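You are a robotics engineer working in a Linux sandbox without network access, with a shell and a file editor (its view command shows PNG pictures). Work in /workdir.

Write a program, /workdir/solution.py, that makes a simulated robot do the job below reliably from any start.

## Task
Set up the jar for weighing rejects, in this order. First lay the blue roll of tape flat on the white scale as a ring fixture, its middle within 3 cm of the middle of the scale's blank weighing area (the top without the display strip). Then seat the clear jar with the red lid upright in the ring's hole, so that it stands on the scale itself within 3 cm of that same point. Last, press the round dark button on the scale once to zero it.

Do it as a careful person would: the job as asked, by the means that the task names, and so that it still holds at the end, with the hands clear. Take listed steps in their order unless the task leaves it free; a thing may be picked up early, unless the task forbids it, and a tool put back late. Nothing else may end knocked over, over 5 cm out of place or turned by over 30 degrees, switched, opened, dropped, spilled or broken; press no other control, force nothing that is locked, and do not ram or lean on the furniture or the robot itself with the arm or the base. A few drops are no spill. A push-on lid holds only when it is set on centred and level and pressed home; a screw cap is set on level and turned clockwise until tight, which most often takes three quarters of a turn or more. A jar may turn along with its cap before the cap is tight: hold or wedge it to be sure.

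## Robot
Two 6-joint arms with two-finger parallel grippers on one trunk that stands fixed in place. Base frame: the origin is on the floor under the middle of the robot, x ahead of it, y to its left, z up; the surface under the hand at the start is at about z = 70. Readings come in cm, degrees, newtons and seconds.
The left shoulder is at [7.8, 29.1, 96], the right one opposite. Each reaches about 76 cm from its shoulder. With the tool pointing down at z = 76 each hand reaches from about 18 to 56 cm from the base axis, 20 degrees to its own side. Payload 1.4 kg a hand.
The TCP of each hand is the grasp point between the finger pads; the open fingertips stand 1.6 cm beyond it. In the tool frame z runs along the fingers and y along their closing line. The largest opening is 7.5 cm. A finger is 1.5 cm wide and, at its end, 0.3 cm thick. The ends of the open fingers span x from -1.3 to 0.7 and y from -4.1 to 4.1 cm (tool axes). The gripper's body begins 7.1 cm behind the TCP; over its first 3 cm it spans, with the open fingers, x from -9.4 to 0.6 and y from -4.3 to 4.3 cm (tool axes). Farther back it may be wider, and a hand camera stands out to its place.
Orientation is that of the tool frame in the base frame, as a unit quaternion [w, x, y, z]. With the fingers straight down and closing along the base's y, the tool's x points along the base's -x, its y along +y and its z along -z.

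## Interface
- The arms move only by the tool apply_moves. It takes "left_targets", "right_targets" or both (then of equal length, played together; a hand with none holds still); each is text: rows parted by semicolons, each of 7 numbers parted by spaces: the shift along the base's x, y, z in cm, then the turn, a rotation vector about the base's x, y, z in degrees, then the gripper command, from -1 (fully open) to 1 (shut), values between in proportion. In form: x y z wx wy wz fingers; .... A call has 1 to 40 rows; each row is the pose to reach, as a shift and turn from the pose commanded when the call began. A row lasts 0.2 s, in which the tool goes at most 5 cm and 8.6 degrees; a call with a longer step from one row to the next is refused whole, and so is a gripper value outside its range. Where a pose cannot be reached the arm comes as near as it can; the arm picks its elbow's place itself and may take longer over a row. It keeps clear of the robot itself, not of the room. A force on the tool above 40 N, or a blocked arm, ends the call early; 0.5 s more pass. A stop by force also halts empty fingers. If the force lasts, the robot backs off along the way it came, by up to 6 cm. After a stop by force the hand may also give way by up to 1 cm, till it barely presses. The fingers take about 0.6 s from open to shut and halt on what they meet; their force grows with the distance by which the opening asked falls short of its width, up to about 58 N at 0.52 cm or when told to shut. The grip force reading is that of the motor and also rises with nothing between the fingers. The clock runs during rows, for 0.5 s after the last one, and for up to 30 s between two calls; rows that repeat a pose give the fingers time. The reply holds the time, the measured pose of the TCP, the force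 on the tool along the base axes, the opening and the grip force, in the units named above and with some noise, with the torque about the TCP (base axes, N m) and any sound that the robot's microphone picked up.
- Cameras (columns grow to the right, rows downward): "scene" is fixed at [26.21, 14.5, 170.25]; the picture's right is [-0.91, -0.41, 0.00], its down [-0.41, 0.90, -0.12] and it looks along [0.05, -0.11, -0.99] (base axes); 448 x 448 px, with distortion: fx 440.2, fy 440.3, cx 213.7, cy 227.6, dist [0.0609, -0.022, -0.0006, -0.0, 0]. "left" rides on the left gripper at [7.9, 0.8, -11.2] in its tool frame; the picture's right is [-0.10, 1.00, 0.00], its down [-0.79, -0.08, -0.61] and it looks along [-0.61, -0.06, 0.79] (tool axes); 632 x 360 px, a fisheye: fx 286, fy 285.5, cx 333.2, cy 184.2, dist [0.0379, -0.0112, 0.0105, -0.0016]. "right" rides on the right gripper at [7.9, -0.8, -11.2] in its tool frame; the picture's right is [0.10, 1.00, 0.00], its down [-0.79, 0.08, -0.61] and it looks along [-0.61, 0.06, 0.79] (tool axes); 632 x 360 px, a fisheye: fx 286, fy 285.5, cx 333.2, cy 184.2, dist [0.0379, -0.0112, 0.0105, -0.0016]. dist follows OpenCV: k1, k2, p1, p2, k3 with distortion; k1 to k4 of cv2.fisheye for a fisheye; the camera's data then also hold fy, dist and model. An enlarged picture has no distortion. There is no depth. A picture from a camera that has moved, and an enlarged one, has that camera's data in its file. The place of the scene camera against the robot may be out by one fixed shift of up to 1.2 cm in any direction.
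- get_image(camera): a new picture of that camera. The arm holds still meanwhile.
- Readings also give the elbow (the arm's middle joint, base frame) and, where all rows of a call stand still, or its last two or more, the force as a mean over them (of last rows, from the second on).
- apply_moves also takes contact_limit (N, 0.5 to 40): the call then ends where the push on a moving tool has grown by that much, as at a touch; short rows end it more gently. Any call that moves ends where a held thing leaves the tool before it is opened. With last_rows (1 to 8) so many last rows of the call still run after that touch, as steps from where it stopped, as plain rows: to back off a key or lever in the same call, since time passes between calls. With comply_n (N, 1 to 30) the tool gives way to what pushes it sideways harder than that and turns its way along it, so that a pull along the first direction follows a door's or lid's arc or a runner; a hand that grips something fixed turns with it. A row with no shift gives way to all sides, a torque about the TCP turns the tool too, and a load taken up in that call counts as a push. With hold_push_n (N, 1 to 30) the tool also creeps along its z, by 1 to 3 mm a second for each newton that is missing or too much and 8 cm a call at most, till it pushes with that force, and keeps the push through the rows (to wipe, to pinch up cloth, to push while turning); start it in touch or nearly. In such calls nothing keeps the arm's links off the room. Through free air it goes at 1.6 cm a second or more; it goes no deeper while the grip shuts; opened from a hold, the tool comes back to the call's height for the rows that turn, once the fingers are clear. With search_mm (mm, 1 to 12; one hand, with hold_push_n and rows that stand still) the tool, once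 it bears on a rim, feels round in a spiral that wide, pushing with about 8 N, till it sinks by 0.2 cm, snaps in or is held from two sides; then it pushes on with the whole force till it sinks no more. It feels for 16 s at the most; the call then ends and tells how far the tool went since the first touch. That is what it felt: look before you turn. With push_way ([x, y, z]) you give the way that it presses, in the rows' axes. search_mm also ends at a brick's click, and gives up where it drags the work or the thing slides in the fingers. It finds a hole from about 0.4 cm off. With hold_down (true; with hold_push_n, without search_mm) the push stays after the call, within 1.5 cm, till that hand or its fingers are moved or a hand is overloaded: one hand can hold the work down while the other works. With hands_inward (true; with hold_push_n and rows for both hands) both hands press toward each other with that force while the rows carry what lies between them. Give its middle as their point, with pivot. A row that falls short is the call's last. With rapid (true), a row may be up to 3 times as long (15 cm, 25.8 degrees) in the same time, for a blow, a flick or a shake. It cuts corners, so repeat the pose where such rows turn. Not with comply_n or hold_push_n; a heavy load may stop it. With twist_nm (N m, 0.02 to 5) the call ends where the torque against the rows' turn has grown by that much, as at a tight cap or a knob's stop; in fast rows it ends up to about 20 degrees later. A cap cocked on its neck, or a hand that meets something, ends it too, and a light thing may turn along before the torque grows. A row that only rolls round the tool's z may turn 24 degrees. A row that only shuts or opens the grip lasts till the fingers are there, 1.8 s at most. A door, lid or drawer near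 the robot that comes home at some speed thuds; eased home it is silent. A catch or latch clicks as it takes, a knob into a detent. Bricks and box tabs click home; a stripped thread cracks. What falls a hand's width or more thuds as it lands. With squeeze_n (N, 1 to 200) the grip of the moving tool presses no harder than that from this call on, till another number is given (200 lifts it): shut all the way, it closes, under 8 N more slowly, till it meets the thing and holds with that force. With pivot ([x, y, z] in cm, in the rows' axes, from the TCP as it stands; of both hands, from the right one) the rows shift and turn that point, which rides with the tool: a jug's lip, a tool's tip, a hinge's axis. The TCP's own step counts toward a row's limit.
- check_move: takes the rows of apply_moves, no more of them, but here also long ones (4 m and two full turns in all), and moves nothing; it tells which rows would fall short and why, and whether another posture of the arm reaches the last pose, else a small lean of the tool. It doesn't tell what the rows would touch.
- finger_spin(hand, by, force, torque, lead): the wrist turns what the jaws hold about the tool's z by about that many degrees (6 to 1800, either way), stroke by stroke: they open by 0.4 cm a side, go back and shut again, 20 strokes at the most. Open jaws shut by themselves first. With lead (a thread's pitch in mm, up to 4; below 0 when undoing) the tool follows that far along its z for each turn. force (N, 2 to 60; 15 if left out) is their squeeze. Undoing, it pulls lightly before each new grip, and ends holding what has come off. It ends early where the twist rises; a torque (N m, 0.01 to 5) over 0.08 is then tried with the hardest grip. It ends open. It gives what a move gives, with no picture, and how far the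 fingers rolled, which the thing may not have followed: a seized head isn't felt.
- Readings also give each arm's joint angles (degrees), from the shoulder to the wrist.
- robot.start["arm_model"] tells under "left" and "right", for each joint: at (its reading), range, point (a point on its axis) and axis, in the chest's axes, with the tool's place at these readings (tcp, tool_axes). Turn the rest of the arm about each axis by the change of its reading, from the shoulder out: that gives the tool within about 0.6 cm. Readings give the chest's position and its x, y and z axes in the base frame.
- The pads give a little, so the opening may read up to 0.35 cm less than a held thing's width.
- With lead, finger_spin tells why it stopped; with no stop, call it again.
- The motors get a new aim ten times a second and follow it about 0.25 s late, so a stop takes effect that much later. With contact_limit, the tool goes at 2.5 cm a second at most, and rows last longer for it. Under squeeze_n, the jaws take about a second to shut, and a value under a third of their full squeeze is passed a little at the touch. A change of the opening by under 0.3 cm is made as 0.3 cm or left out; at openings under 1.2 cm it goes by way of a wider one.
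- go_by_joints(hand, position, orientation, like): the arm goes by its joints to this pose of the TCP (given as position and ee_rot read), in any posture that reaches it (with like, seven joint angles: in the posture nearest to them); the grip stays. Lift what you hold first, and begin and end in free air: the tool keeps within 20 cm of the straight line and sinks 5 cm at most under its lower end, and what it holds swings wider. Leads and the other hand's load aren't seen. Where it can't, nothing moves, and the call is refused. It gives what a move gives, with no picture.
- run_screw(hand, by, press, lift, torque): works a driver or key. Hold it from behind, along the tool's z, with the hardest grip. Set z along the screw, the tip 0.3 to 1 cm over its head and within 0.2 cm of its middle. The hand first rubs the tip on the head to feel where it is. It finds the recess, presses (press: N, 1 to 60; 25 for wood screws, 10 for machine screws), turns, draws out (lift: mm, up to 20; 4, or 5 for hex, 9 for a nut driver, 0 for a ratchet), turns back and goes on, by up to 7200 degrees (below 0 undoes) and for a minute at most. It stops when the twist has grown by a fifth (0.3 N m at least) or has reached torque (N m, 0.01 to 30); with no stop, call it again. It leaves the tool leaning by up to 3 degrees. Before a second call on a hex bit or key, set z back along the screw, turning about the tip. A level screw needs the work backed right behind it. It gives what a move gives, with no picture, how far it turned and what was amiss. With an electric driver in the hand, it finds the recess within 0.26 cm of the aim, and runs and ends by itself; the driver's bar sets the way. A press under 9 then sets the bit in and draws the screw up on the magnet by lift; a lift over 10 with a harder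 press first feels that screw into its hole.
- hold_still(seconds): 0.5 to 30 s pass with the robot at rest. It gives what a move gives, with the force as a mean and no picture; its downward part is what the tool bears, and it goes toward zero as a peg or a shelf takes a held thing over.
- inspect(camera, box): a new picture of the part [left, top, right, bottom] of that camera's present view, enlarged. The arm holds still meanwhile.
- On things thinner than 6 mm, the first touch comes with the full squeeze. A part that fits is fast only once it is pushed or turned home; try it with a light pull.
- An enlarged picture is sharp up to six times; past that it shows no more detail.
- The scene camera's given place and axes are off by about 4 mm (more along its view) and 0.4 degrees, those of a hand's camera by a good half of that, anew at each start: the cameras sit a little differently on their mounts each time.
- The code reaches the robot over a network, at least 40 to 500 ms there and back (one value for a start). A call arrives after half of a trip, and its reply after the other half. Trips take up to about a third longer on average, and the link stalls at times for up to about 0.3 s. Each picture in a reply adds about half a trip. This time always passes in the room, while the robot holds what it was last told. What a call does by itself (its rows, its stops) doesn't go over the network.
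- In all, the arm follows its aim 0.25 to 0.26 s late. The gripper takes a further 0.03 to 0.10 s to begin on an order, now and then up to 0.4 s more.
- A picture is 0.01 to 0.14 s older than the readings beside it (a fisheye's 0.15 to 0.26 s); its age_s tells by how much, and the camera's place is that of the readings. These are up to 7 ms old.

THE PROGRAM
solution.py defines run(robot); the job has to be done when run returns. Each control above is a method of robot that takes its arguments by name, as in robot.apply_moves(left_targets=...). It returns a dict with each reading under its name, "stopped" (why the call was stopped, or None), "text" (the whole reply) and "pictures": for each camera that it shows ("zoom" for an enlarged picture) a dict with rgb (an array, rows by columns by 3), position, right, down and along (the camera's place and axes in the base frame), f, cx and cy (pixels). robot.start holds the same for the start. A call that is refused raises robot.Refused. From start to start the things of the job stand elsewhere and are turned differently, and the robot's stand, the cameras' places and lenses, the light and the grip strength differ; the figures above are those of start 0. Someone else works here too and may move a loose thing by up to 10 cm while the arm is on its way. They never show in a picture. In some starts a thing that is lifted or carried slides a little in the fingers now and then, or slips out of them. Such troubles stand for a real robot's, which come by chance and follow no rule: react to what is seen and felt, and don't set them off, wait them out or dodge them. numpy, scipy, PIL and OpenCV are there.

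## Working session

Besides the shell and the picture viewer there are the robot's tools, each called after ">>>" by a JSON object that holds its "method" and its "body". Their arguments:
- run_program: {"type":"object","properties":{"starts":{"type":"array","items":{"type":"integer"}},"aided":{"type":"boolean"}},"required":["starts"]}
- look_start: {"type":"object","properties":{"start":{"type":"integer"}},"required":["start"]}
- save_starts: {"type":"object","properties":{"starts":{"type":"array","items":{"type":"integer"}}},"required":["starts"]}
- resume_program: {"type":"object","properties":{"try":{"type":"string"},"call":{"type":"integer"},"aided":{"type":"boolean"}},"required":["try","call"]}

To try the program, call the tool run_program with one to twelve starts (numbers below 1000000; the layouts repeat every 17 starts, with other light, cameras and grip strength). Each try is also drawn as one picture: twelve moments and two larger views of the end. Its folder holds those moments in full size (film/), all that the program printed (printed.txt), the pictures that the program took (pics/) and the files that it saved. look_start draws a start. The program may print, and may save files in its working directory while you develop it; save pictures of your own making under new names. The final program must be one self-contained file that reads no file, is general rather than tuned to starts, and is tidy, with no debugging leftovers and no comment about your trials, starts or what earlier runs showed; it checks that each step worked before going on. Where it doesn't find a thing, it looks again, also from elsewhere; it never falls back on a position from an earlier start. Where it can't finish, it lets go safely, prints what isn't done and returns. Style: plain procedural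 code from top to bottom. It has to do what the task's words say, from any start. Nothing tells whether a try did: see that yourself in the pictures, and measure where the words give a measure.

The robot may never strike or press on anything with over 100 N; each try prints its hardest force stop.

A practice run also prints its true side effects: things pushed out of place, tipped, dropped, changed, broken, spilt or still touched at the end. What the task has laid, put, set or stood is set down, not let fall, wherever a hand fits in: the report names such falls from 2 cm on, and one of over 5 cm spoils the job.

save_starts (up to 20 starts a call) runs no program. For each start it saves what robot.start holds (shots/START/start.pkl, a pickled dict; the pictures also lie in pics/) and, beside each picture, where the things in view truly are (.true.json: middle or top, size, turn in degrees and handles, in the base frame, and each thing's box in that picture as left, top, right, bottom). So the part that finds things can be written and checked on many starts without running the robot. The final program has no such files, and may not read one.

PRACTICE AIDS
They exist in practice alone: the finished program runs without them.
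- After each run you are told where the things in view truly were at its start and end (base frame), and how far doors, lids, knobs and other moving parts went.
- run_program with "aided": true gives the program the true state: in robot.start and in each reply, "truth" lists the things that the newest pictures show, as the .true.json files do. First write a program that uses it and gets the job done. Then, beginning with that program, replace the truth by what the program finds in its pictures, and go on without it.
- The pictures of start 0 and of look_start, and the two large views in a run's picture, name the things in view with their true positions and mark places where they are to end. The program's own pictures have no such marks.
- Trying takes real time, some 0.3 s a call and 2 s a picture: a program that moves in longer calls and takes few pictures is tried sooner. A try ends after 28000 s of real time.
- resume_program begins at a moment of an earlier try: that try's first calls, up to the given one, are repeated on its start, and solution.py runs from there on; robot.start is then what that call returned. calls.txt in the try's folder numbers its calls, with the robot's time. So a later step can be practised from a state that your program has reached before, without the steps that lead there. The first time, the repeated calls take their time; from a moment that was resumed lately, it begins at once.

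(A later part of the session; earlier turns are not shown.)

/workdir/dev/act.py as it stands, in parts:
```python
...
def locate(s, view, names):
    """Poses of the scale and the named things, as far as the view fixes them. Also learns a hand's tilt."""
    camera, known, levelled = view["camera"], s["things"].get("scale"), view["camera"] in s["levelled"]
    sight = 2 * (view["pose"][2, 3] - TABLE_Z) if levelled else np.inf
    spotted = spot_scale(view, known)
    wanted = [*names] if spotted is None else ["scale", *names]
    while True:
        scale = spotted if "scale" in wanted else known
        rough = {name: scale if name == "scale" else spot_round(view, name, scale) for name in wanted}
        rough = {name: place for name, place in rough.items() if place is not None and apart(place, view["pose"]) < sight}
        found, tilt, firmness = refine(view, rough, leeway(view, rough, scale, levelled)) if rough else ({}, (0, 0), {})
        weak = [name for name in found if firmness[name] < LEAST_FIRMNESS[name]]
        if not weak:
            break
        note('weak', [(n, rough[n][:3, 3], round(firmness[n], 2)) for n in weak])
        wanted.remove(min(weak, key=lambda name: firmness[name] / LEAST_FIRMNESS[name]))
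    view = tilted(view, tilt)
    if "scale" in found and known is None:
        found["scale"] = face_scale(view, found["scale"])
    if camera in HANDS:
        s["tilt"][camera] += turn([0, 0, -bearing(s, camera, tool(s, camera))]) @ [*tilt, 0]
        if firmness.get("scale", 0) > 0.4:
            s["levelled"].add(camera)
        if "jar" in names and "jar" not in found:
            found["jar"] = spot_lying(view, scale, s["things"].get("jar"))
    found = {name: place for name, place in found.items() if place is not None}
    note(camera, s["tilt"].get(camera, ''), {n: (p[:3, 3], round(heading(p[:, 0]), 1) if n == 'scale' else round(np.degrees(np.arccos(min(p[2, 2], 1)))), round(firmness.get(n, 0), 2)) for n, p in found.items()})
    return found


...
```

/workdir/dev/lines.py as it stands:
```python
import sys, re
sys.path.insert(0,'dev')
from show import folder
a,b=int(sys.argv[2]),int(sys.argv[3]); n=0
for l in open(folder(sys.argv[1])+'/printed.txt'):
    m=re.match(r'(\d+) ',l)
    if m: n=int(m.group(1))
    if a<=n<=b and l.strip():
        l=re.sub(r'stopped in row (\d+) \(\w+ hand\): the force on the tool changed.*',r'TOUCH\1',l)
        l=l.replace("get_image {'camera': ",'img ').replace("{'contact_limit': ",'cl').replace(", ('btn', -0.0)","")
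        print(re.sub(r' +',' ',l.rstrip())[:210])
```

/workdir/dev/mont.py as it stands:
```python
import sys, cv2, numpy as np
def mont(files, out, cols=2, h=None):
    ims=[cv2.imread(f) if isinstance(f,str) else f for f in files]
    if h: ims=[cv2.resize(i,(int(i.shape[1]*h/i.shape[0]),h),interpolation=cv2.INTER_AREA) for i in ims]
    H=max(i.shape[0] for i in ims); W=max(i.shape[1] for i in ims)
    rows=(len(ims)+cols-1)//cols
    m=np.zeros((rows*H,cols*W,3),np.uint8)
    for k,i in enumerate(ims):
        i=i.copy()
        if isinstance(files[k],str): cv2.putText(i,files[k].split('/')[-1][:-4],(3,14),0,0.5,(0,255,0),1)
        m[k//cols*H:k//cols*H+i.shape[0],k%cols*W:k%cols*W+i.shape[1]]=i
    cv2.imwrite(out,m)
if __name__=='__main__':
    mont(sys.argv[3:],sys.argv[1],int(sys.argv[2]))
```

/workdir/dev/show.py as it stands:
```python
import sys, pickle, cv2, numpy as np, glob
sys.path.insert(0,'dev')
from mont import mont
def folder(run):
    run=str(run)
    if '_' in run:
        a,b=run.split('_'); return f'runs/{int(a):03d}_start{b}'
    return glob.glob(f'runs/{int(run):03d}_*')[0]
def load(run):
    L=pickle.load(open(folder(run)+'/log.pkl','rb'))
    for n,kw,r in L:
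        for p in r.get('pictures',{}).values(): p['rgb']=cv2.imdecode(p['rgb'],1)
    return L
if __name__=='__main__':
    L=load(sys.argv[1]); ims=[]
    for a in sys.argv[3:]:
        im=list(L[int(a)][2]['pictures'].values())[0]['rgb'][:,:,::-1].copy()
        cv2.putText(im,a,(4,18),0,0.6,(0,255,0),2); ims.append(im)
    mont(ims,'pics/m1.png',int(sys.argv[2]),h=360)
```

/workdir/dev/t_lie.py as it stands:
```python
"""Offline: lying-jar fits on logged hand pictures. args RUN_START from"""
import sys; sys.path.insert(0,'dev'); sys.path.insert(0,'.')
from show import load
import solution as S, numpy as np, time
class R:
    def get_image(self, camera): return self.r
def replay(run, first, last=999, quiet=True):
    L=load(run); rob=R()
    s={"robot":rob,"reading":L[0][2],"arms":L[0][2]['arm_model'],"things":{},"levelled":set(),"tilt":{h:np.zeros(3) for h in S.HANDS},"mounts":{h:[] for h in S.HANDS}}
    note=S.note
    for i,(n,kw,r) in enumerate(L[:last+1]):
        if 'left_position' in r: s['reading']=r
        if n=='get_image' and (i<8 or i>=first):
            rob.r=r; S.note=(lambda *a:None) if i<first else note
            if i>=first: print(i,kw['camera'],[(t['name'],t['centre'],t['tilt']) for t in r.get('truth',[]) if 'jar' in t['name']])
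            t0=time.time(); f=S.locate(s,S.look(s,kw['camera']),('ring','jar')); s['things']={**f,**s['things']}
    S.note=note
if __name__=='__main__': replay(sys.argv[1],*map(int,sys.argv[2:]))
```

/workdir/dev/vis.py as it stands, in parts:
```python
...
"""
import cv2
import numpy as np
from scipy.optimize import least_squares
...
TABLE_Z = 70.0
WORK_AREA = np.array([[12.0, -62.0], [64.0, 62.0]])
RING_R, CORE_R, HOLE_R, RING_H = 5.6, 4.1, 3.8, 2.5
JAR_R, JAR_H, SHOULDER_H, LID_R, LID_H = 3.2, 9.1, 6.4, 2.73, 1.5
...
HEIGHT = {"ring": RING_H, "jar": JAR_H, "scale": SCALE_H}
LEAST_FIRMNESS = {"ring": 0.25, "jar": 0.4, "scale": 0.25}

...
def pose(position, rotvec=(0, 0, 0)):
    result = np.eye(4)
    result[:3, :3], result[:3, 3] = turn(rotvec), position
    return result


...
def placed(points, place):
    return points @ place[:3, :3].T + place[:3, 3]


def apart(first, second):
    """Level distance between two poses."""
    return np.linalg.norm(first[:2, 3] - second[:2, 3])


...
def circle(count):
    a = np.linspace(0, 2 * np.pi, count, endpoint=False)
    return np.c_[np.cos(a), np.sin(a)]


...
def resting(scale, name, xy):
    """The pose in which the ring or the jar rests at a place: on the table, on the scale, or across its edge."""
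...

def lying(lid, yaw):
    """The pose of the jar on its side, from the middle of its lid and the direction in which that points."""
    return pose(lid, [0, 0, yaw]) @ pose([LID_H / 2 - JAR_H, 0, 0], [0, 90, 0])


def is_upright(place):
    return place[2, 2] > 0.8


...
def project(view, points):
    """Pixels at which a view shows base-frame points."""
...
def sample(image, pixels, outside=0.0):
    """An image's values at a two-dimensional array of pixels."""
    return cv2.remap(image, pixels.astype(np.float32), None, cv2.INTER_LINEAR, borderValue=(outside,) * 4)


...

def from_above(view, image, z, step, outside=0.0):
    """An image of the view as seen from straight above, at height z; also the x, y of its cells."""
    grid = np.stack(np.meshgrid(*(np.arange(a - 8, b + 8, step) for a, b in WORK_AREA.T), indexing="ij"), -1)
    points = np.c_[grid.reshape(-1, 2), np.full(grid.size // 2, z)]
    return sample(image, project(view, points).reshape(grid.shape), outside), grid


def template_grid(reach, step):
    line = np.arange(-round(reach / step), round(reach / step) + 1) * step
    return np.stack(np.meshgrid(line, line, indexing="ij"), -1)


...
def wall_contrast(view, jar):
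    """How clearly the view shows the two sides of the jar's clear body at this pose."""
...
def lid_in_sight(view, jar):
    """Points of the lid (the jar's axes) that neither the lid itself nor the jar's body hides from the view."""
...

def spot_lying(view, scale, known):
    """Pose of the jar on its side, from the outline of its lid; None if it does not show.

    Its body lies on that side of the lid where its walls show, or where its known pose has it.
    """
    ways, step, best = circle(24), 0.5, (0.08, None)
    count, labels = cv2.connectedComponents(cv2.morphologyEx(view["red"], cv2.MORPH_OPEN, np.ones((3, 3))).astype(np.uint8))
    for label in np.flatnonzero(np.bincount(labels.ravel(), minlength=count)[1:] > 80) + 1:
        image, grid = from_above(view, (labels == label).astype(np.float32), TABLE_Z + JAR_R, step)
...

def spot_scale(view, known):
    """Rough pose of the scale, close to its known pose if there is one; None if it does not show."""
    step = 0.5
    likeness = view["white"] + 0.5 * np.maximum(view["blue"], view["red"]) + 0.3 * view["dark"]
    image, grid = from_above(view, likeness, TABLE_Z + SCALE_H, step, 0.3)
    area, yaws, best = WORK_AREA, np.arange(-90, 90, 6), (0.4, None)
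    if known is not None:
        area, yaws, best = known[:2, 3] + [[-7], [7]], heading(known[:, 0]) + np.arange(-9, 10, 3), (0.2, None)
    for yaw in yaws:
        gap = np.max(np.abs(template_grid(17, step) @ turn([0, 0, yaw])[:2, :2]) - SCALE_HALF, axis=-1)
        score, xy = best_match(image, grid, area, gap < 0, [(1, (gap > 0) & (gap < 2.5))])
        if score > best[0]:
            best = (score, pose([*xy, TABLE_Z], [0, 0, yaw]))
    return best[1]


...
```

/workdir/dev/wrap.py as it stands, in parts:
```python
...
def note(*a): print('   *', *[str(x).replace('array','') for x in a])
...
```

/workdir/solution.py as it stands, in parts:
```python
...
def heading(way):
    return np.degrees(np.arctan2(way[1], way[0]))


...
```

```bash
cd /workdir && cat dev/vis.py dev/act.py dev/wrap.py > solution.py && python dev/t_lie.py 19_3 81 95 | cut -c1-200; python dev/t_lie.py 19_1 74 92 | cut -c1-200
```

```text
82 scene [('reject jar', [47.4, 6.5, 76.5], 79), ('jar lid', [49.1, 2.9, 77.2], 79)]
   * weak [('ring', ([46.3,  7.4, 71.8]), 0.21), ('jar', ([48.7,  2.3, 71.8]), 0.4)]
   * weak [('jar', ([48.7,  2.3, 71.8]), 0.4)]
   * scene  {'scale': (([44.34,  7.13, 69.9 ]), -0.0, 0.93)}
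83 left [('reject jar', [47.4, 6.5, 76.5], 79), ('jar lid', [49.1, 2.9, 77.2], 79)]
   * weak [('jar', ([47.5,  4.1, 71.8]), 0.37)]
   * left [ 0.47 -4.12  0.  ] {'scale': (([45.28,  6.56, 69.74]), 0.8, 0.65), 'ring': (([47.26,  7.  , 71.54]), 0, 0.53)}
84 right [('reject jar', [47.4, 6.5, 76.5], 79), ('jar lid', [49.1, 2.9, 77.2], 79)]
   * weak [('jar', ([43.9,  1.7, 71.8]), 0.22)]
   * right [ 0.93 -5.27  0.  ] {'scale': (([41.47,  7.69, 69.97]), 5.3, 0.7), 'ring': (([43.3 ,  8.45, 71.77]), 0, 0.38)}
87 scene [('reject jar', [47.4, 6.5, 76.5], 79)]
   * weak [('ring', ([46.3,  7.4, 71.8]), 0.21), ('jar', ([48.7,  2.3, 71.8]), 0.4)]
   * weak [('jar', ([48.7,  2.3, 71.8]), 0.36)]
   * scene  {'scale': (([44.34,  7.13, 69.9 ]), -0.0, 0.94)}
88 left [('reject jar', [47.4, 6.5, 76.5], 79)]
   * weak [('jar', ([47.2,  4.4, 71.8]), 0.32)]
   * left [ 0.16 -4.07  0.  ] {'scale': (([45.95,  5.52, 69.73]), 0.8, 0.72), 'ring': (([47.93,  5.95, 71.53]), 0, 0.51)}
89 right [('reject jar', [47.4, 6.5, 76.5], 79)]
   * weak [('jar', ([41.5,  0.5, 71.8]), 0.2)]
   * right [ 1.58 -5.38  0.  ] {'scale': (([40.4 ,  9.28, 69.7 ]), 5.3, 0.75), 'ring': (([42.4, 10.2, 71.5]), 0, 0.33)}
92 scene [('reject jar', [47.4, 6.5, 76.5], 79), ('jar lid', [49.1, 2.9, 77.2], 79)]
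   * weak [('ring', ([46.3,  7.4, 71.8]), 0.22), ('jar', ([48.7,  2.3, 71.8]), 0.34)]
   * weak [('ring', ([46.3,  7.4, 71.8]), 0.22)]
   * scene  {'scale': (([44.35,  7.11, 69.94]), 0.0, 0.66)}
93 left [('reject jar', [47.4, 6.5, 76.5], 79), ('jar lid', [49.1, 2.9, 77.2], 79)]
   * left [ 0.91 -4.2   0.  ] {'scale': (([45.13,  7.37, 69.88]), 0.4, 0.82), 'ring': (([47.1 ,  7.76, 71.68]), 0, 0.54)}
94 right [('reject jar', [47.4, 6.5, 76.5], 79), ('jar lid', [49.1, 2.9, 77.2], 79)]
   * weak [('jar', ([46.3,  2.9, 71.8]), 0.2)]
   * right [ 0.12 -4.8   0.  ] {'scale': (([42.94,  6.75, 70.25]), 5.5, 0.79), 'ring': (([44.82,  7.37, 72.05]), 0, 0.34)}
75 scene [('reject jar', [41.9, -3.7, 76.5], 62), ('jar lid', [41.9, -7.2, 78.4], 62)]
   * scene  {'scale': (([38.93, -3.08, 69.23]), -0.3, 0.95), 'ring': (([40.66, -2.44, 71.03]), 0, 0.58), 'jar': (([41.22, -7.49, 71.03]), 0, 0.43)}
76 left [('reject jar', [41.9, -3.7, 76.5], 62), ('jar lid', [41.9, -7.2, 78.4], 62)]
   * weak [('jar', ([43.9, -5.5, 71.8]), 0.19)]
   * left [1.59 1.14 0.  ] {'scale': (([42.36, -2.92, 69.82]), 3.8, 0.79), 'ring': (([44.12, -2.09, 71.62]), 0, 0.52)}
77 right [('reject jar', [41.9, -3.7, 76.5], 62), ('jar lid', [41.9, -7.2, 78.4], 62)]
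   * right [ 0.35 -1.49  0.  ] {'scale': (([40.45, -3.27, 69.86]), -0.9, 0.82), 'ring': (([42.22, -2.59, 71.66]), 0, 0.43), 'jar': (([42.02, -7.59, 70.65]), 0, 0.45)}
79 right [('reject jar', [41.9, -3.7, 76.5], 62), ('jar lid', [41.9, -7.2, 78.4], 62)]
   * weak [('jar', ([41.5, -7.3, 71.8]), 0.24)]
   * right [ 0.15 -1.09  0.  ] {'scale': (([40.02, -3.05, 70.13]), -0.9, 0.68), 'ring': (([41.81, -2.43, 71.93]), 0, 0.31)}
81 right [('reject jar', [41.9, -3.7, 76.5], 62), ('jar lid', [41.9, -7.2, 78.4], 62)]
   * weak [('jar', ([41.5, -7.3, 71.8]), 0.2)]
   * right [ 0.19 -0.87  0.  ] {'scale': (([39.98, -3.01, 70.1 ]), -0.9, 0.7), 'ring': (([41.79, -2.38, 71.9 ]), 0, 0.3)}
83 scene [('reject jar', [41.9, -3.7, 76.5], 62), ('jar lid', [41.9, -7.2, 78.4], 62)]
   * scene  {'scale': (([38.93, -3.08, 69.24]), -0.3, 0.95), 'ring': (([40.67, -2.44, 71.04]), 0, 0.57), 'jar': (([41.35, -6.52, 71.04]), 0, 0.45)}
84 left [('reject jar', [41.9, -3.7, 76.5], 62), ('jar lid', [41.9, -7.2, 78.4], 62)]
   * weak [('jar', ([43.6, -5.2, 71.8]), 0.21)]
   * left [1.7  1.15 0.  ] {'scale': (([42.33, -2.86, 69.75]), 3.7, 0.8), 'ring': (([44.1 , -2.04, 71.55]), 0, 0.52)}
85 right [('reject jar', [41.9, -3.7, 76.5], 62), ('jar lid', [41.9, -7.2, 78.4], 62)]
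   * right [ 0.19 -1.32  0.  ] {'scale': (([40.34, -3.3 , 69.65]), -1.0, 0.78), 'ring': (([42.15, -2.6 , 71.45]), 0, 0.4), 'jar': (([41.83, -7.75, 70.61]), 0, 0.45)}
87 right [('reject jar', [41.9, -3.7, 76.5], 62), ('jar lid', [41.9, -7.2, 78.4], 62)]
   * weak [('jar', ([41.5, -7.3, 71.8]), 0.19)]
   * right [ 0.09 -1.    0.  ] {'scale': (([39.99, -3.08, 70.13]), -0.9, 0.65), 'ring': (([41.78, -2.46, 71.93]), 0, 0.34)}
89 right [('reject jar', [41.9, -3.7, 76.5], 62), ('jar lid', [41.9, -7.2, 78.4], 62)]
   * weak [('jar', ([41.5, -7.3, 71.8]), 0.23)]
   * right [ 0.13 -0.81  0.  ] {'scale': (([39.99, -3.04, 70.14]), -0.9, 0.65), 'ring': (([41.81, -2.42, 71.94]), 0, 0.31)}
91 scene [('reject jar', [41.9, -3.7, 76.5], 62), ('jar lid', [41.9, -7.2, 78.4], 62)]
   * scene  {'scale': (([38.93, -3.08, 69.23]), -0.2, 0.94), 'ring': (([40.66, -2.44, 71.03]), 0, 0.59), 'jar': (([41.24, -7.56, 71.03]), 0, 0.5)}
92 left [('reject jar', [41.9, -3.7, 76.5], 62), ('jar lid', [41.9, -7.2, 78.4], 62)]
   * weak [('jar', ([43.6, -5.2, 71.8]), 0.2)]
   * left [1.71 1.09 0.  ] {'scale': (([42.34, -2.84, 69.74]), 3.7, 0.8), 'ring': (([44.1 , -2.04, 71.54]), 0, 0.51)}
```

```bash
cd /workdir && mkdir -p dev/v3 && cp dev/vis.py dev/act.py dev/v3/ && python - <<'E'
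import re
v=open('dev/vis.py').read()
a=v.index('def spot_lying'); b=v.index('def spot_scale')
v=v[:a]+'''def fit_lid(view, blob, lid, yaw, pitch):
    """Fit a fallen jar to the pixels of its lid, from a first guess: (misfit, pose). A level jar is kept level."""
    ways, size = circle(24), np.linalg.norm(lid - view["pose"][:3, 3]) / view["f"]
    extent = np.max(np.argwhere(blob)[:, ::-1] @ ways.T, axis=0) + 0.4
    stiffness = np.array([0, 0, 0.2, 0, 0.015, 2] if pitch else [0, 0, 0.5, 0, 1, 2])

    def jar_at(x):
        return lying(lid + x[:3], yaw + x[3], pitch + x[4])

    def misses(x, points):
        shown = project(view, placed(points, jar_at(x)))
        return np.r_[(np.max(shown @ ways.T, axis=0) - extent) * size + x[5], stiffness * x]

    x = np.zeros(6)
    for _ in range(3):
        points = lid_in_sight(view, jar_at(x))
        if not len(points):
            return np.inf, jar_at(x)
        fit = least_squares(misses, x, x_scale="jac", max_nfev=6, args=(points,))
        x = fit.x
    return fit.cost, jar_at(x)


def spot_lying(view, scale, ring, known):
    """Pose of the jar on its side or propped on the ring, from the outline of its lid; None if it does not show.

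    Its body lies on that side of the lid where its walls show, in the ring's hole, or where its known pose has it.
    """
    eye, step, best = view["pose"][:3, 3], 0.5, (0.08, None)
    count, labels = cv2.connectedComponents(cv2.morphologyEx(view["red"], cv2.MORPH_OPEN, np.ones((3, 3))).astype(np.uint8))
    for label in np.flatnonzero(np.bincount(labels.ravel(), minlength=count)[1:] > 80) + 1:
        image, grid = from_above(view, (labels == label).astype(np.float32), TABLE_Z + JAR_R, step)
        if not 5 < image.sum() * step ** 2 < 120:
            continue
        middle = np.r_[np.tensordot(image, grid) / image.sum(), TABLE_Z + JAR_R]
        guesses = [(resting(scale, "jar", middle[:2])[:3, 3] + [0, 0, JAR_R], 0)]
        if ring is not None:
            propped = middle + (eye - middle) * (ring[2, 3] + RING_H + JAR_R - middle[2]) / (eye[2] - middle[2])
            guesses += [(propped, 20)] if apart(pose(propped), ring) < RING_R + 1.5 else []
        for (lid, pitch), yaw in itertools.product(guesses, range(0, 360, 45)):
            misfit, jar = fit_lid(view, labels == label, lid, yaw, pitch)
            score = wall_contrast(view, jar) - 0.2 * misfit + (0 if known is None else 0.1 * jar[:3, 2] @ known[:3, 2])
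            score += 0.15 if pitch and apart(jar, ring) < RING_R else 0
            if misfit < 0.4 and score > best[0] and not is_upright(jar):
                best = (score, jar)
                note('lying', placed(np.array([0, 0, 4.4]), jar), placed(np.array([0, 0, 8.35]), jar), round(np.degrees(np.arccos(jar[2, 2]))), round(misfit, 3), round(wall_contrast(view, jar), 3))
    return best[1]


'''+v[b:]
v=v.replace('''def lying(lid, yaw):
    """The pose of the jar on its side, from the middle of its lid and the direction in which that points."""
    return pose(lid, [0, 0, yaw]) @ pose([LID_H / 2 - JAR_H, 0, 0], [0, 90, 0])''','''def lying(lid, yaw, pitch=0):
    """The pose of the jar on its side, from the middle of its lid and the direction in which that points."""
    return pose(lid, [0, 0, yaw]) @ pose(0, [0, 90 - pitch, 0]) @ pose([0, 0, LID_H / 2 - JAR_H])''')
v=v.replace('import cv2\n','import itertools\n\nimport cv2\n').replace('"jar": 0.4, "scale": 0.25}','"jar": 0.52, "scale": 0.25}')
open('dev/vis.py','w').write(v)
t=open('dev/act.py').read()
t=t.replace('''spot_lying(view, scale, s["things"].get("jar"))''','''spot_lying(view, scale, {**s["things"], **found}.get("ring"), s["things"].get("jar"))''')
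open('dev/act.py','w').write(t)
E
cat dev/vis.py dev/act.py dev/wrap.py > solution.py; (python dev/t_lie.py 19_3 81 95 ; python dev/t_lie.py 19_1 74 86; python dev/t_lie.py 19_13 79 92 ) | grep -v weak | cut -c1-170
```

```text
82 scene [('reject jar', [47.4, 6.5, 76.5], 79), ('jar lid', [49.1, 2.9, 77.2], 79)]
   * scene  {'scale': (([44.34,  7.13, 69.9 ]), -0.0, 0.93)}
83 left [('reject jar', [47.4, 6.5, 76.5], 79), ('jar lid', [49.1, 2.9, 77.2], 79)]
   * lying [49.08  5.08 75.15] [50.23  1.47 76.27] 74 0.1 0.069
   * lying [48.62  4.54 74.85] [50.5   1.34 76.21] 70 0.118 0.095
   * left [ 0.47 -4.12  0.  ] {'scale': (([45.28,  6.56, 69.74]), 0.8, 0.65), 'ring': (([47.26,  7.  , 71.54]), 0, 0.53), 'jar': (([46.53,  8.1 , 73.34]), 70, 0)}
84 right [('reject jar', [47.4, 6.5, 76.5], 79), ('jar lid', [49.1, 2.9, 77.2], 79)]
   * lying [43.83  7.49 76.  ] [45.71  4.23 77.21] 72 0.039 0.02
   * right [ 0.93 -5.27  0.  ] {'scale': (([41.47,  7.69, 69.97]), 5.3, 0.7), 'ring': (([43.3 ,  8.45, 71.77]), 0, 0.38), 'jar': (([41.73, 11.11, 74.65]), 72, 0)}
87 scene [('reject jar', [47.4, 6.5, 76.5], 79)]
   * scene  {'scale': (([44.34,  7.13, 69.9 ]), -0.0, 0.94)}
88 left [('reject jar', [47.4, 6.5, 76.5], 79)]
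   * left [ 0.16 -4.07  0.  ] {'scale': (([45.95,  5.52, 69.73]), 0.8, 0.72), 'ring': (([47.93,  5.95, 71.53]), 0, 0.51)}
89 right [('reject jar', [47.4, 6.5, 76.5], 79)]
   * lying [42.97  9.44 75.55] [44.82  6.17 76.76] 72 0.073 0.068
   * right [ 1.58 -5.38  0.  ] {'scale': (([40.4 ,  9.28, 69.7 ]), 5.3, 0.75), 'ring': (([42.4, 10.2, 71.5]), 0, 0.33), 'jar': (([40.91, 13.09, 74.19]), 72, 0)}
92 scene [('reject jar', [47.4, 6.5, 76.5], 79), ('jar lid', [49.1, 2.9, 77.2], 79)]
   * scene  {'scale': (([44.35,  7.11, 69.94]), 0.0, 0.66)}
93 left [('reject jar', [47.4, 6.5, 76.5], 79), ('jar lid', [49.1, 2.9, 77.2], 79)]
   * left [ 0.91 -4.2   0.  ] {'scale': (([45.13,  7.37, 69.88]), 0.4, 0.82), 'ring': (([47.1 ,  7.76, 71.68]), 0, 0.54)}
94 right [('reject jar', [47.4, 6.5, 76.5], 79), ('jar lid', [49.1, 2.9, 77.2], 79)]
   * lying [45.37  6.54 76.41] [47.29  3.26 77.5 ] 74 0.022 0.069
   * right [ 0.12 -4.8   0.  ] {'scale': (([42.94,  6.75, 70.25]), 5.5, 0.79), 'ring': (([44.82,  7.37, 72.05]), 0, 0.34), 'jar': (([43.24, 10.19, 75.19]), 74, 0)}
75 scene [('reject jar', [41.9, -3.7, 76.5], 62), ('jar lid', [41.9, -7.2, 78.4], 62)]
   * scene  {'scale': (([38.93, -3.08, 69.24]), -0.3, 0.95), 'ring': (([40.67, -2.44, 71.04]), 0, 0.58)}
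76 left [('reject jar', [41.9, -3.7, 76.5], 62), ('jar lid', [41.9, -7.2, 78.4], 62)]
   * left [1.59 1.14 0.  ] {'scale': (([42.36, -2.92, 69.82]), 3.8, 0.79), 'ring': (([44.12, -2.09, 71.62]), 0, 0.52)}
77 right [('reject jar', [41.9, -3.7, 76.5], 62), ('jar lid', [41.9, -7.2, 78.4], 62)]
   * lying [45.78 -5.88 75.92] [42.5  -6.96 77.85] 61 0.068 0.059
   * lying [45.78 -5.88 75.92] [42.5  -6.96 77.85] 61 0.068 0.059
   * lying [45.3  -4.37 76.34] [42.6  -6.89 77.74] 69 0.045 0.349
   * lying [42.96 -3.51 75.96] [42.57 -6.97 77.82] 62 0.039 0.217
   * right [ 0.4  -1.55  0.  ] {'scale': (([40.48, -3.26, 69.9 ]), -0.9, 0.82), 'ring': (([42.25, -2.58, 71.7 ]), 0, 0.43), 'jar': (([43.4 ,  0.34, 73.89]), 62, 0)}
79 right [('reject jar', [41.9, -3.7, 76.5], 62), ('jar lid', [41.9, -7.2, 78.4], 62)]
   * lying [41.34 -4.06 75.27] [42.19 -6.93 77.85] 49 0.344 0.132
   * lying [42.05 -3.71 76.12] [42.01 -7.04 78.24] 58 0.041 0.172
   * right [ 0.16 -1.11  0.  ] {'scale': (([40.02, -3.04, 70.13]), -0.9, 0.69), 'ring': (([41.81, -2.42, 71.93]), 0, 0.31), 'jar': (([42.09,  0.01, 73.76]), 58, 0)}
81 right [('reject jar', [41.9, -3.7, 76.5], 62), ('jar lid', [41.9, -7.2, 78.4], 62)]
   * lying [43.98 -8.7  75.52] [41.91 -6.75 78.27] 46 0.164 0.109
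   * lying [43.98 -8.7  75.52] [41.91 -6.75 78.27] 46 0.164 0.109
   * lying [43.98 -8.7  75.52] [41.91 -6.75 78.27] 46 0.164 0.109
   * lying [42.06 -3.68 76.22] [41.98 -7.02 78.31] 58 0.038 0.256
   * lying [42.06 -3.68 76.22] [41.98 -7.02 78.31] 58 0.038 0.256
   * right [ 0.17 -0.86  0.  ] {'scale': (([39.98, -3.02, 70.1 ]), -0.9, 0.7), 'ring': (([41.79, -2.38, 71.9 ]), 0, 0.31), 'jar': (([42.16,  0.05, 73.88]), 58, 0)}
83 scene [('reject jar', [41.9, -3.7, 76.5], 62), ('jar lid', [41.9, -7.2, 78.4], 62)]
   * scene  {'scale': (([38.93, -3.08, 69.24]), -0.3, 0.95), 'ring': (([40.67, -2.44, 71.04]), 0, 0.57)}
84 left [('reject jar', [41.9, -3.7, 76.5], 62), ('jar lid', [41.9, -7.2, 78.4], 62)]
   * left [1.7  1.15 0.  ] {'scale': (([42.33, -2.86, 69.75]), 3.7, 0.8), 'ring': (([44.1 , -2.04, 71.55]), 0, 0.52)}
85 right [('reject jar', [41.9, -3.7, 76.5], 62), ('jar lid', [41.9, -7.2, 78.4], 62)]
   * lying [45.12 -4.29 76.41] [42.48 -6.96 77.64] 72 0.042 0.339
   * lying [43.32 -3.59 75.79] [42.48 -6.97 77.65] 62 0.036 0.188
   * lying [43.32 -3.59 75.79] [42.48 -6.97 77.65] 62 0.036 0.188
   * right [ 0.24 -1.37  0.  ] {'scale': (([40.36, -3.3 , 69.7 ]), -1.0, 0.78), 'ring': (([42.16, -2.6 , 71.5 ]), 0, 0.39), 'jar': (([44.25,  0.17, 73.71]), 62, 0)}
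79 scene [('reject jar', [41.1, -13.9, 73.2], 90), ('jar lid', [40.9, -9.9, 73.2], 90)]
   * scene  {'scale': (([40.33,  6.61, 70.24]), -0.2, 0.88), 'ring': (([42.16,  6.85, 72.04]), 0, 1.0)}
80 left [('reject jar', [41.1, -13.9, 73.2], 90), ('jar lid', [40.9, -9.9, 73.2], 90)]
   * left [2.81 2.64 0.  ] {'scale': (([40.09,  6.71, 69.88]), -0.0, 0.83), 'ring': (([41.98,  6.94, 71.68]), 0, 0.91)}
81 right [('reject jar', [41.1, -13.9, 73.2], 90), ('jar lid', [40.9, -9.9, 73.2], 90)]
   * lying [ 42.41 -14.3   73.06] [ 42.25 -10.35  73.06] 90 0.037 0.269
   * right [-2.23 -1.31  0.  ] {'scale': (([42.3 ,  6.6 , 69.75]), -3.1, 0.78), 'ring': (([44.19,  6.81, 71.55]), 0, 0.99), 'jar': (([ 42.58, -18.69,  73.06]), 90, 0)}
83 left [('reject jar', [41.1, -13.9, 73.2], 90), ('jar lid', [40.9, -9.9, 73.2], 90)]
   * lying [ 40.23 -15.22  73.17] [ 40.03 -11.28  73.17] 90 0.054 0.206
   * left [3.06 2.6  0.  ] {'scale': (([39.1 ,  5.99, 69.85]), -0.1, 0.47), 'ring': (([41.05,  6.19, 71.65]), 0, 0.5), 'jar': (([ 40.46, -19.62,  73.16]), 90, 0)}
85 scene [('reject jar', [41.1, -13.9, 73.2], 90), ('jar lid', [40.9, -9.9, 73.2], 90)]
   * scene  {'scale': (([40.33,  6.61, 70.23]), -0.2, 0.88), 'ring': (([42.16,  6.85, 72.03]), 0, 1.0)}
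86 left [('reject jar', [41.1, -13.9, 73.2], 90), ('jar lid', [40.9, -9.9, 73.2], 90)]
   * left [2.89 2.62 0.  ] {'scale': (([40.11,  6.76, 69.87]), 0.1, 0.79), 'ring': (([42.  ,  6.98, 71.67]), 0, 0.9)}
87 right [('reject jar', [41.1, -13.9, 73.2], 90), ('jar lid', [40.9, -9.9, 73.2], 90)]
   * lying [ 42.4  -14.24  73.04] [ 42.29 -10.29  73.04] 90 0.049 0.264
   * right [-2.2  -1.34  0.  ] {'scale': (([42.31,  6.61, 69.77]), -3.1, 0.76), 'ring': (([44.19,  6.83, 71.57]), 0, 1.0), 'jar': (([ 42.53, -18.64,  73.04]), 90, 0)}
89 left [('reject jar', [41.1, -13.9, 73.2], 90), ('jar lid', [40.9, -9.9, 73.2], 90)]
   * lying [ 40.56 -15.83  73.58] [ 40.32 -11.89  73.58] 90 0.088 0.121
   * lying [ 40.56 -15.83  73.58] [ 40.32 -11.89  73.58] 90 0.088 0.121
   * left [2.89 2.62 0.  ] {'jar': (([ 40.83, -20.22,  73.58]), 90, 0)}
91 left [('reject jar', [41.1, -13.9, 73.2], 90), ('jar lid', [40.9, -9.9, 73.2], 90)]
   * left [2.89 2.62 0.  ] {}
```

```bash
cd /workdir && python dev/show.py 19_13 2 89 91 && python dev/lines.py 19_13 87 92 | cut -c1-200
```

```text
87 img 'right'} [('tape', [41.8, 7.2, 73.0], 0), (' jar', [41.1, -13.9, 73.2], 90)]
 * weak [('jar', ([ 39.4, -13.6, 70. ]), 0.2)]
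 * lying [ 42.41 -14.23 73.04] 92 0.049 0.264
 * right [-2.2 -1.34 0. ] {'scale': (([42.31, 6.62, 69.78]), -3.1, 0.75), 'ring': (([44.19, 6.84, 71.58]), 0, 1.0), 'jar': (([ 42.54, -18.62, 73.04]), 90, 0)}
 * plan jar 78 left [1. 0.05 0. ] [ 0.03 -0.64 -0.77] [ 40.2 -14.37 72.97]
 * plan jar 144 left [0.86 0.04 0.5 ] [ 0.5 0.03 -0.87] [ 40.19 -14.3 73.16]
 * plan jar 140 left [0.86 0.04 0.5 ] [ 0.5 0.03 -0.87] [ 40.19 -14.3 73.16]
 * plan jar 158 left [0.86 0.04 0.5 ] [ 0.5 0.03 -0.87] [ 40.19 -14.3 73.16]
 * plan jar 78 left [1. 0.05 0. ] [ 0.03 -0.64 -0.77] [ 40.2 -14.37 72.97]
88 t97.0 l 17 by [ 8.57 -37.47 -11. -29.7 -34.41 -81.28 -1. ] -> [39.61 -5.15 83.82] F [-4.0, 1.8, -0.1] op 7.46 0.1
89 img 'left'} [('tape', [41.8, 7.2, 73.0], 0), (' jar', [41.1, -13.9, 73.2], 90)]
 * weak [('jar', ([40. , -5.2, 70. ]), 0.17)]
 * lying [ 40.57 -15.87 73.58] 94 0.087 0.121
 * left [2.9 2.64 0. ] {'jar': (([ 40.84, -20.26, 73.58]), 90, 0)}
90 t98.6 l 3 by [ 0.55 -3.99 -3.38 -0.16 -0.02 0.01 -1. ] -> [39.98 -9.32 80.5 ] F [-5.8, 6.2, 2.0] op 7.46 0.0
91 img 'left'} [('tape', [41.8, 7.2, 73.0], 0), (' jar', [41.1, -13.9, 73.2], 90)]
 * weak [('jar', ([40.3, -5.2, 70. ]), 0.01)]
 * left [2.9 2.64 0. ] {}
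92 t100.2 l 4 by [ 0. 0. 5.5 0. 0. 0. -1. ] -> [40.01 -9.33 84.89] F [0.3, 1.0, -1.6] op 7.46 0.1
```

View /workdir/pics/m1.png

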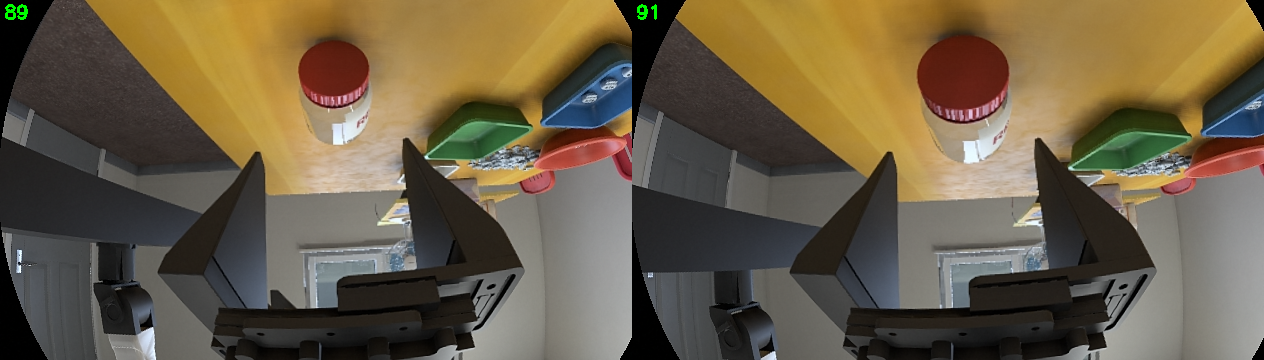

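```bash
cd /workdir && python - <<'E'
v=open('dev/vis.py').read()
old=v[v.index('    eye, step, best = view["pose"][:3, 3], 0.5, (0.08, None)'):v.index('        guesses = [(resting(scale, "jar"')]
new='''    eye, cells, best = view["pose"][:3, 3], table_grid(TABLE_Z + JAR_R, 0.5).reshape(-1, 3), (0.08, None)
    pixels, mask = project(view, cells), cv2.morphologyEx(view["red"], cv2.MORPH_OPEN, np.ones((3, 3)))
    _, labels, stats, centres = cv2.connectedComponentsWithStats(mask.astype(np.uint8))
    for label in np.flatnonzero(stats[1:, cv2.CC_STAT_AREA] > 80) + 1:
        offsets = np.linalg.norm(pixels - centres[label], axis=1)
        middle = cells[np.argmin(offsets)]
        if offsets.min() > 8 or not 3 < np.max(stats[label, 2:4]) * np.linalg.norm(middle - eye) / view["f"] < 9:
            continue
'''
v=v.replace(old,new)
old=v[v.index('def from_above'):v.index('def template_grid')]
new='''def table_grid(z, step):
    """Points at height z over the work area and a margin round it."""
    return np.stack(np.meshgrid(*(np.arange(a - 8, b + 8, step) for a, b in WORK_AREA.T), [z], indexing="ij"), -1)[:, :, 0]


def from_above(view, image, z, step, outside=0.0):
    """An image of the view as seen from straight above, at height z; also the x, y of its cells."""
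    grid = table_grid(z, step)
    return sample(image, project(view, grid.reshape(-1, 3)).reshape(*grid.shape[:2], 2), outside), grid[..., :2]


'''
v=v.replace(old,new)
open('dev/vis.py','w').write(v)
E
cat dev/vis.py dev/act.py dev/wrap.py > solution.py; (python dev/t_lie.py 19_3 83 84 ; python dev/t_lie.py 19_1 77 81; python dev/t_lie.py 19_13 81 92;  python dev/t_lie.py 19_2 70 84 ) | grep -v -e weak -e scene | sed -e "s/'scale.*'jar'/'jar'/" | cut -c1-150
```

```text
83 left [('reject jar', [47.4, 6.5, 76.5], 79), ('jar lid', [49.1, 2.9, 77.2], 79)]
   * lying [50.77  2.41 73.37] [52.67 -1.06 73.37] 90 0.124 0.181
   * lying [49.25  4.57 74.74] [50.58  1.09 76.05] 71 0.114 0.116
   * left [ 0.47 -4.12  0.  ] {'jar': (([47.76,  8.44, 73.29]), 71, 0)}
84 right [('reject jar', [47.4, 6.5, 76.5], 79), ('jar lid', [49.1, 2.9, 77.2], 79)]
   * lying [43.82  7.48 76.  ] [45.7   4.23 77.21] 72 0.039 0.02
   * lying [43.82  7.48 76.  ] [45.7   4.23 77.21] 72 0.039 0.02
   * right [ 0.93 -5.27  0.  ] {'jar': (([41.73, 11.11, 74.65]), 72, 0)}
77 right [('reject jar', [41.9, -3.7, 76.5], 62), ('jar lid', [41.9, -7.2, 78.4], 62)]
   * lying [45.78 -5.88 75.92] [42.51 -6.96 77.85] 61 0.067 0.058
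   * lying [45.3  -4.36 76.33] [42.6  -6.88 77.74] 69 0.044 0.349
   * lying [42.97 -3.51 75.96] [42.57 -6.97 77.82] 62 0.038 0.219
   * right [ 0.4  -1.55  0.  ] {'jar': (([43.41,  0.35, 73.89]), 62, 0)}
79 right [('reject jar', [41.9, -3.7, 76.5], 62), ('jar lid', [41.9, -7.2, 78.4], 62)]
   * lying [41.9  -3.64 76.26] [42.04 -7.04 78.26] 60 0.109 0.148
   * lying [42.05 -3.71 76.12] [42.01 -7.04 78.24] 58 0.041 0.172
   * lying [42.05 -3.71 76.12] [42.01 -7.04 78.24] 58 0.041 0.172
   * right [ 0.16 -1.11  0.  ] {'jar': (([42.1 ,  0.01, 73.76]), 58, 0)}
81 right [('reject jar', [41.9, -3.7, 76.5], 62), ('jar lid', [41.9, -7.2, 78.4], 62)]
   * lying [43.98 -8.7  75.52] [41.92 -6.75 78.27] 46 0.164 0.109
   * lying [42.07 -3.68 76.21] [41.98 -7.02 78.31] 58 0.038 0.256
   * lying [42.06 -3.68 76.21] [41.98 -7.02 78.31] 58 0.038 0.256
   * right [ 0.17 -0.86  0.  ] {'jar': (([42.16,  0.05, 73.88]), 58, 0)}
81 right [('reject jar', [41.1, -13.9, 73.2], 90), ('jar lid', [40.9, -9.9, 73.2], 90)]
   * lying [ 42.41 -14.3   73.06] [ 42.25 -10.35  73.06] 90 0.037 0.269
   * right [-2.23 -1.31  0.  ] {'jar': (([ 42.58, -18.69,  73.06]), 90, 0)}
83 left [('reject jar', [41.1, -13.9, 73.2], 90), ('jar lid', [40.9, -9.9, 73.2], 90)]
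   * lying [ 40.26 -15.28  73.17] [ 40.06 -11.33  73.17] 90 0.053 0.206
   * lying [ 40.26 -15.28  73.17] [ 40.06 -11.33  73.17] 90 0.053 0.206
   * lying [ 40.26 -15.28  73.17] [ 40.06 -11.33  73.17] 90 0.053 0.206
   * left [3.11 2.45 0.  ] {'jar': (([ 40.49, -19.67,  73.17]), 90, 0)}
86 left [('reject jar', [41.1, -13.9, 73.2], 90), ('jar lid', [40.9, -9.9, 73.2], 90)]
   * left [2.89 2.59 0.  ] {'scale': (([40.12,  6.75, 69.88]), 0.0, 0.79), 'ring': (([42.  ,  6.97, 71.68]), 0, 0.91)}
87 right [('reject jar', [41.1, -13.9, 73.2], 90), ('jar lid', [40.9, -9.9, 73.2], 90)]
   * lying [ 42.2  -14.35  73.06] [ 42.31 -10.4   73.06] 90 0.046 0.225
   * right [-2.2  -1.34  0.  ] {'jar': (([ 42.09, -18.74,  73.06]), 90, 0)}
89 left [('reject jar', [41.1, -13.9, 73.2], 90), ('jar lid', [40.9, -9.9, 73.2], 90)]
   * lying [ 40.54 -15.88  73.58] [ 40.3  -11.94  73.58] 90 0.086 0.121
   * left [2.89 2.59 0.  ] {'jar': (([ 40.81, -20.27,  73.58]), 90, 0)}
91 left [('reject jar', [41.1, -13.9, 73.2], 90), ('jar lid', [40.9, -9.9, 73.2], 90)]
   * left [2.89 2.59 0.  ] {}
74 left [('reject jar', [31.5, 16.5, 73.2], 90), ('jar lid', [31.4, 20.5, 73.2], 90)]
   * lying [31.47 16.15 73.16] [31.4  20.1  73.16] 90 0.033 0.289
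   * lying [31.47 16.15 73.16] [31.4  20.09 73.16] 90 0.033 0.289
   * left [-1.63  0.62  0.  ] {'jar': (([31.55, 11.75, 73.15]), 90, 0)}
75 right [('reject jar', [31.5, 16.5, 73.2], 90), ('jar lid', [31.4, 20.5, 73.2], 90)]
   * right [-1.63  0.1   0.  ] {'scale': (([39.06,  2.26, 69.73]), 1.9, 0.75), 'ring': (([40.92,  2.67, 71.53]), 0, 0.98)}
77 left [('reject jar', [31.5, 16.5, 73.2], 90), ('jar lid', [31.4, 20.5, 73.2], 90)]
   * lying [31.   16.53 73.16] [30.99 20.48 73.16] 90 0.032 0.298
   * left [-1.63  0.62  0.  ] {'jar': (([31.01, 12.13, 73.16]), 90, 0)}
79 left [('reject jar', [31.5, 16.5, 73.2], 90), ('jar lid', [31.4, 20.5, 73.2], 90)]
   * lying [31.15 16.37 73.15] [31.04 20.32 73.15] 90 0.018 0.151
   * lying [31.15 16.37 73.15] [31.04 20.32 73.15] 90 0.018 0.151
   * left [-1.63  0.62  0.  ] {'jar': (([31.27, 11.97, 73.15]), 90, 0)}
81 left [('reject jar', [31.5, 16.5, 73.2], 90), ('jar lid', [31.4, 20.5, 73.2], 90)]
   * lying [31.12 16.31 73.15] [31.12 20.26 73.15] 90 0.025 0.135
   * left [-1.63  0.62  0.  ] {'jar': (([31.13, 11.91, 73.15]), 90, 0)}
```

```bash
cd /workdir && cat > /tmp/dbg.py <<'E'
import sys; sys.path.insert(0,'dev'); sys.path.insert(0,'.')
import solution as S, numpy as np, cv2, t_lie
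f=S.fit_lid; ims=[]
def g(view,blob,lid,yaw,pitch):
    m,j=f(view,blob,lid,yaw,pitch)
    if S.note.__name__=='note':
        print('   guess',lid,yaw,pitch,blob.sum(),'->',round(m,3),S.placed(np.array([0,0,8.35]),j),round(S.heading(j[:,2])),round(S.wall_contrast(view,j),3))
        if yaw==90:
            im=view['rgb'][:,:,::-1].copy(); im[cv2.morphologyEx(blob.astype(np.uint8),cv2.MORPH_GRADIENT,np.ones((2,2)))>0]=(0,255,0)
            for p in S.project(view,S.placed(S.lid_in_sight(view,j),j)): im[int(p[1]),int(p[0])]=(255,255,0)
            ims.append(cv2.resize(im[10:190,240:420],None,fx=3,fy=3,interpolation=0))
    return m,j
S.fit_lid=g
t_lie.replay(sys.argv[1],int(sys.argv[2]),int(sys.argv[3]))
cv2.imwrite('pics/m1.png',np.hstack(ims))
E
python /tmp/dbg.py 19_13 89 91 | cut -c1-150
```

```text
89 left [('reject jar', [41.1, -13.9, 73.2], 90), ('jar lid', [40.9, -9.9, 73.2], 90)]
   * weak [('jar', ([40. , -5.5, 70. ]), 0.18)]
   guess [ 40.5 -12.5  73.2] 0 0 3424 -> 0.091 [ 40.32 -12.02  73.58] 94 0.119
   * lying [ 40.58 -15.96  73.58] [ 40.32 -12.02  73.58] 90 0.091 0.119
   guess [ 40.5 -12.5  73.2] 45 0 3424 -> 0.086 [ 40.32 -12.03  73.58] 93 0.12
   * lying [ 40.56 -15.97  73.58] [ 40.32 -12.03  73.58] 90 0.086 0.12
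   guess [ 40.5 -12.5  73.2] 90 0 3424 -> 0.086 [ 40.32 -12.03  73.58] 93 0.12
   guess [ 40.5 -12.5  73.2] 135 0 3424 -> 0.086 [ 40.32 -12.03  73.58] 93 0.12
   guess [ 40.5 -12.5  73.2] 180 0 3424 -> 0.086 [ 40.32 -12.03  73.58] 93 0.12
   * lying [ 40.56 -15.97  73.58] [ 40.32 -12.03  73.58] 90 0.086 0.12
   guess [ 40.5 -12.5  73.2] 225 0 3424 -> 4.355 [ 40.97 -12.22  73.02] -124 0.003
   guess [ 40.5 -12.5  73.2] 270 0 3424 -> 4.007 [ 39.84 -11.56  72.97] -67 0.026
   guess [ 40.5 -12.5  73.2] 315 0 3424 -> 4.388 [ 39.76 -12.38  73.03] -44 0.013
   * left [2.88 2.45 0.  ] {'jar': (([ 40.82, -20.36,  73.58]), 90, 0)}
91 left [('reject jar', [41.1, -13.9, 73.2], 90), ('jar lid', [40.9, -9.9, 73.2], 90)]
   * weak [('jar', ([40.3, -5.2, 70. ]), 0.02)]
   guess [ 40.5 -12.5  73.2] 0 0 5675 -> 0.082 [ 40.34 -11.76  73.73] 90 0.146
   * lying [ 40.33 -15.71  73.73] [ 40.34 -11.76  73.73] 90 0.082 0.146
   guess [ 40.5 -12.5  73.2] 45 0 5675 -> 0.074 [ 40.33 -11.77  73.72] 92 0.14
   guess [ 40.5 -12.5  73.2] 90 0 5675 -> 0.074 [ 40.33 -11.77  73.72] 92 0.14
   guess [ 40.5 -12.5  73.2] 135 0 5675 -> 0.074 [ 40.33 -11.77  73.72] 92 0.14
   guess [ 40.5 -12.5  73.2] 180 0 5675 -> 4.5 [ 40.8  -12.56  73.09] -142 0.059
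   guess [ 40.5 -12.5  73.2] 225 0 5675 -> 4.345 [ 40.98 -12.14  73.09] -127 0.0
   guess [ 40.5 -12.5  73.2] 270 0 5675 -> 4.552 [ 40.55 -10.99  72.9 ] -93 0.003
   guess [ 40.5 -12.5  73.2] 315 0 5675 -> 4.535 [ 39.76 -12.29  73.1 ] -44 0.028
   * left [2.88 2.45 0.  ] {'jar': (([ 40.31, -20.11,  73.73]), 90, 0)}
```

View /workdir/pics/m1.png

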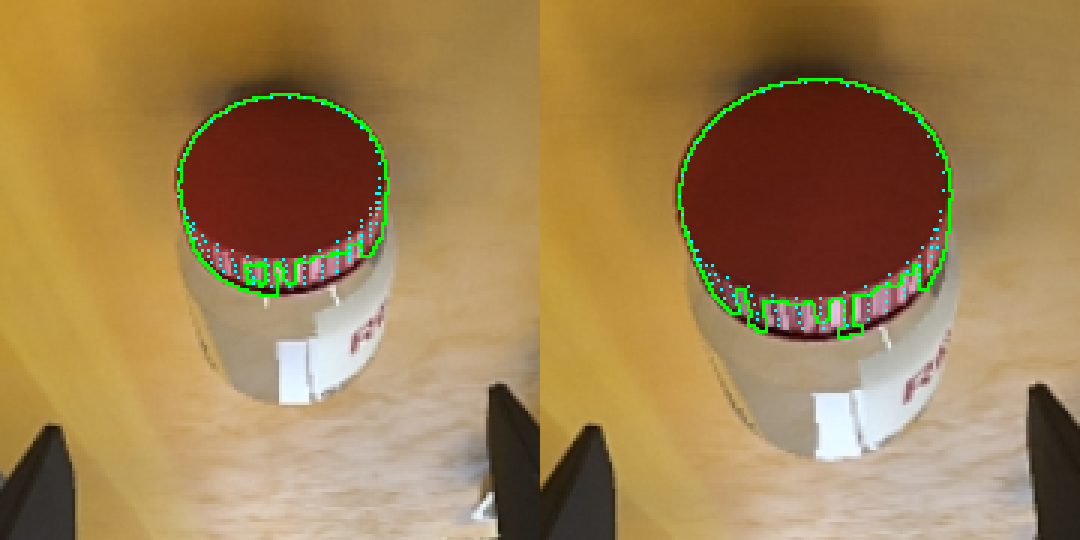

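```bash
cd /workdir && python /tmp/dbg.py 19_13 81 91 2>&1 | tail -12 | cut -c1-150
```

```text
   * lying [ 40.54 -15.88  73.58] [ 40.3  -11.94  73.58] 90 0.086 0.121
   guess [ 40.5 -12.5  73.2] 45 0 3424 -> 0.086 [ 40.3  -11.94  73.58] 94 0.12
   guess [ 40.5 -12.5  73.2] 90 0 3424 -> 0.086 [ 40.3  -11.94  73.58] 94 0.12
   guess [ 40.5 -12.5  73.2] 135 0 3424 -> 0.086 [ 40.3  -11.94  73.58] 94 0.12
   guess [ 40.5 -12.5  73.2] 180 0 3424 -> 0.086 [ 40.3  -11.94  73.58] 94 0.12
   guess [ 40.5 -12.5  73.2] 225 0 3424 -> 4.377 [ 40.96 -12.13  73.02] -124 0.003
   guess [ 40.5 -12.5  73.2] 270 0 3424 -> 4.027 [ 39.83 -11.48  72.97] -67 0.026
   guess [ 40.5 -12.5  73.2] 315 0 3424 -> 4.413 [ 39.75 -12.31  73.02] -44 0.013
   * left [2.89 2.59 0.  ] {'jar': (([ 40.81, -20.27,  73.58]), 90, 0)}
91 left [('reject jar', [41.1, -13.9, 73.2], 90), ('jar lid', [40.9, -9.9, 73.2], 90)]
   * weak [('jar', ([40.3, -5.2, 70. ]), 0.02)]
   * left [2.89 2.59 0.  ] {}
```

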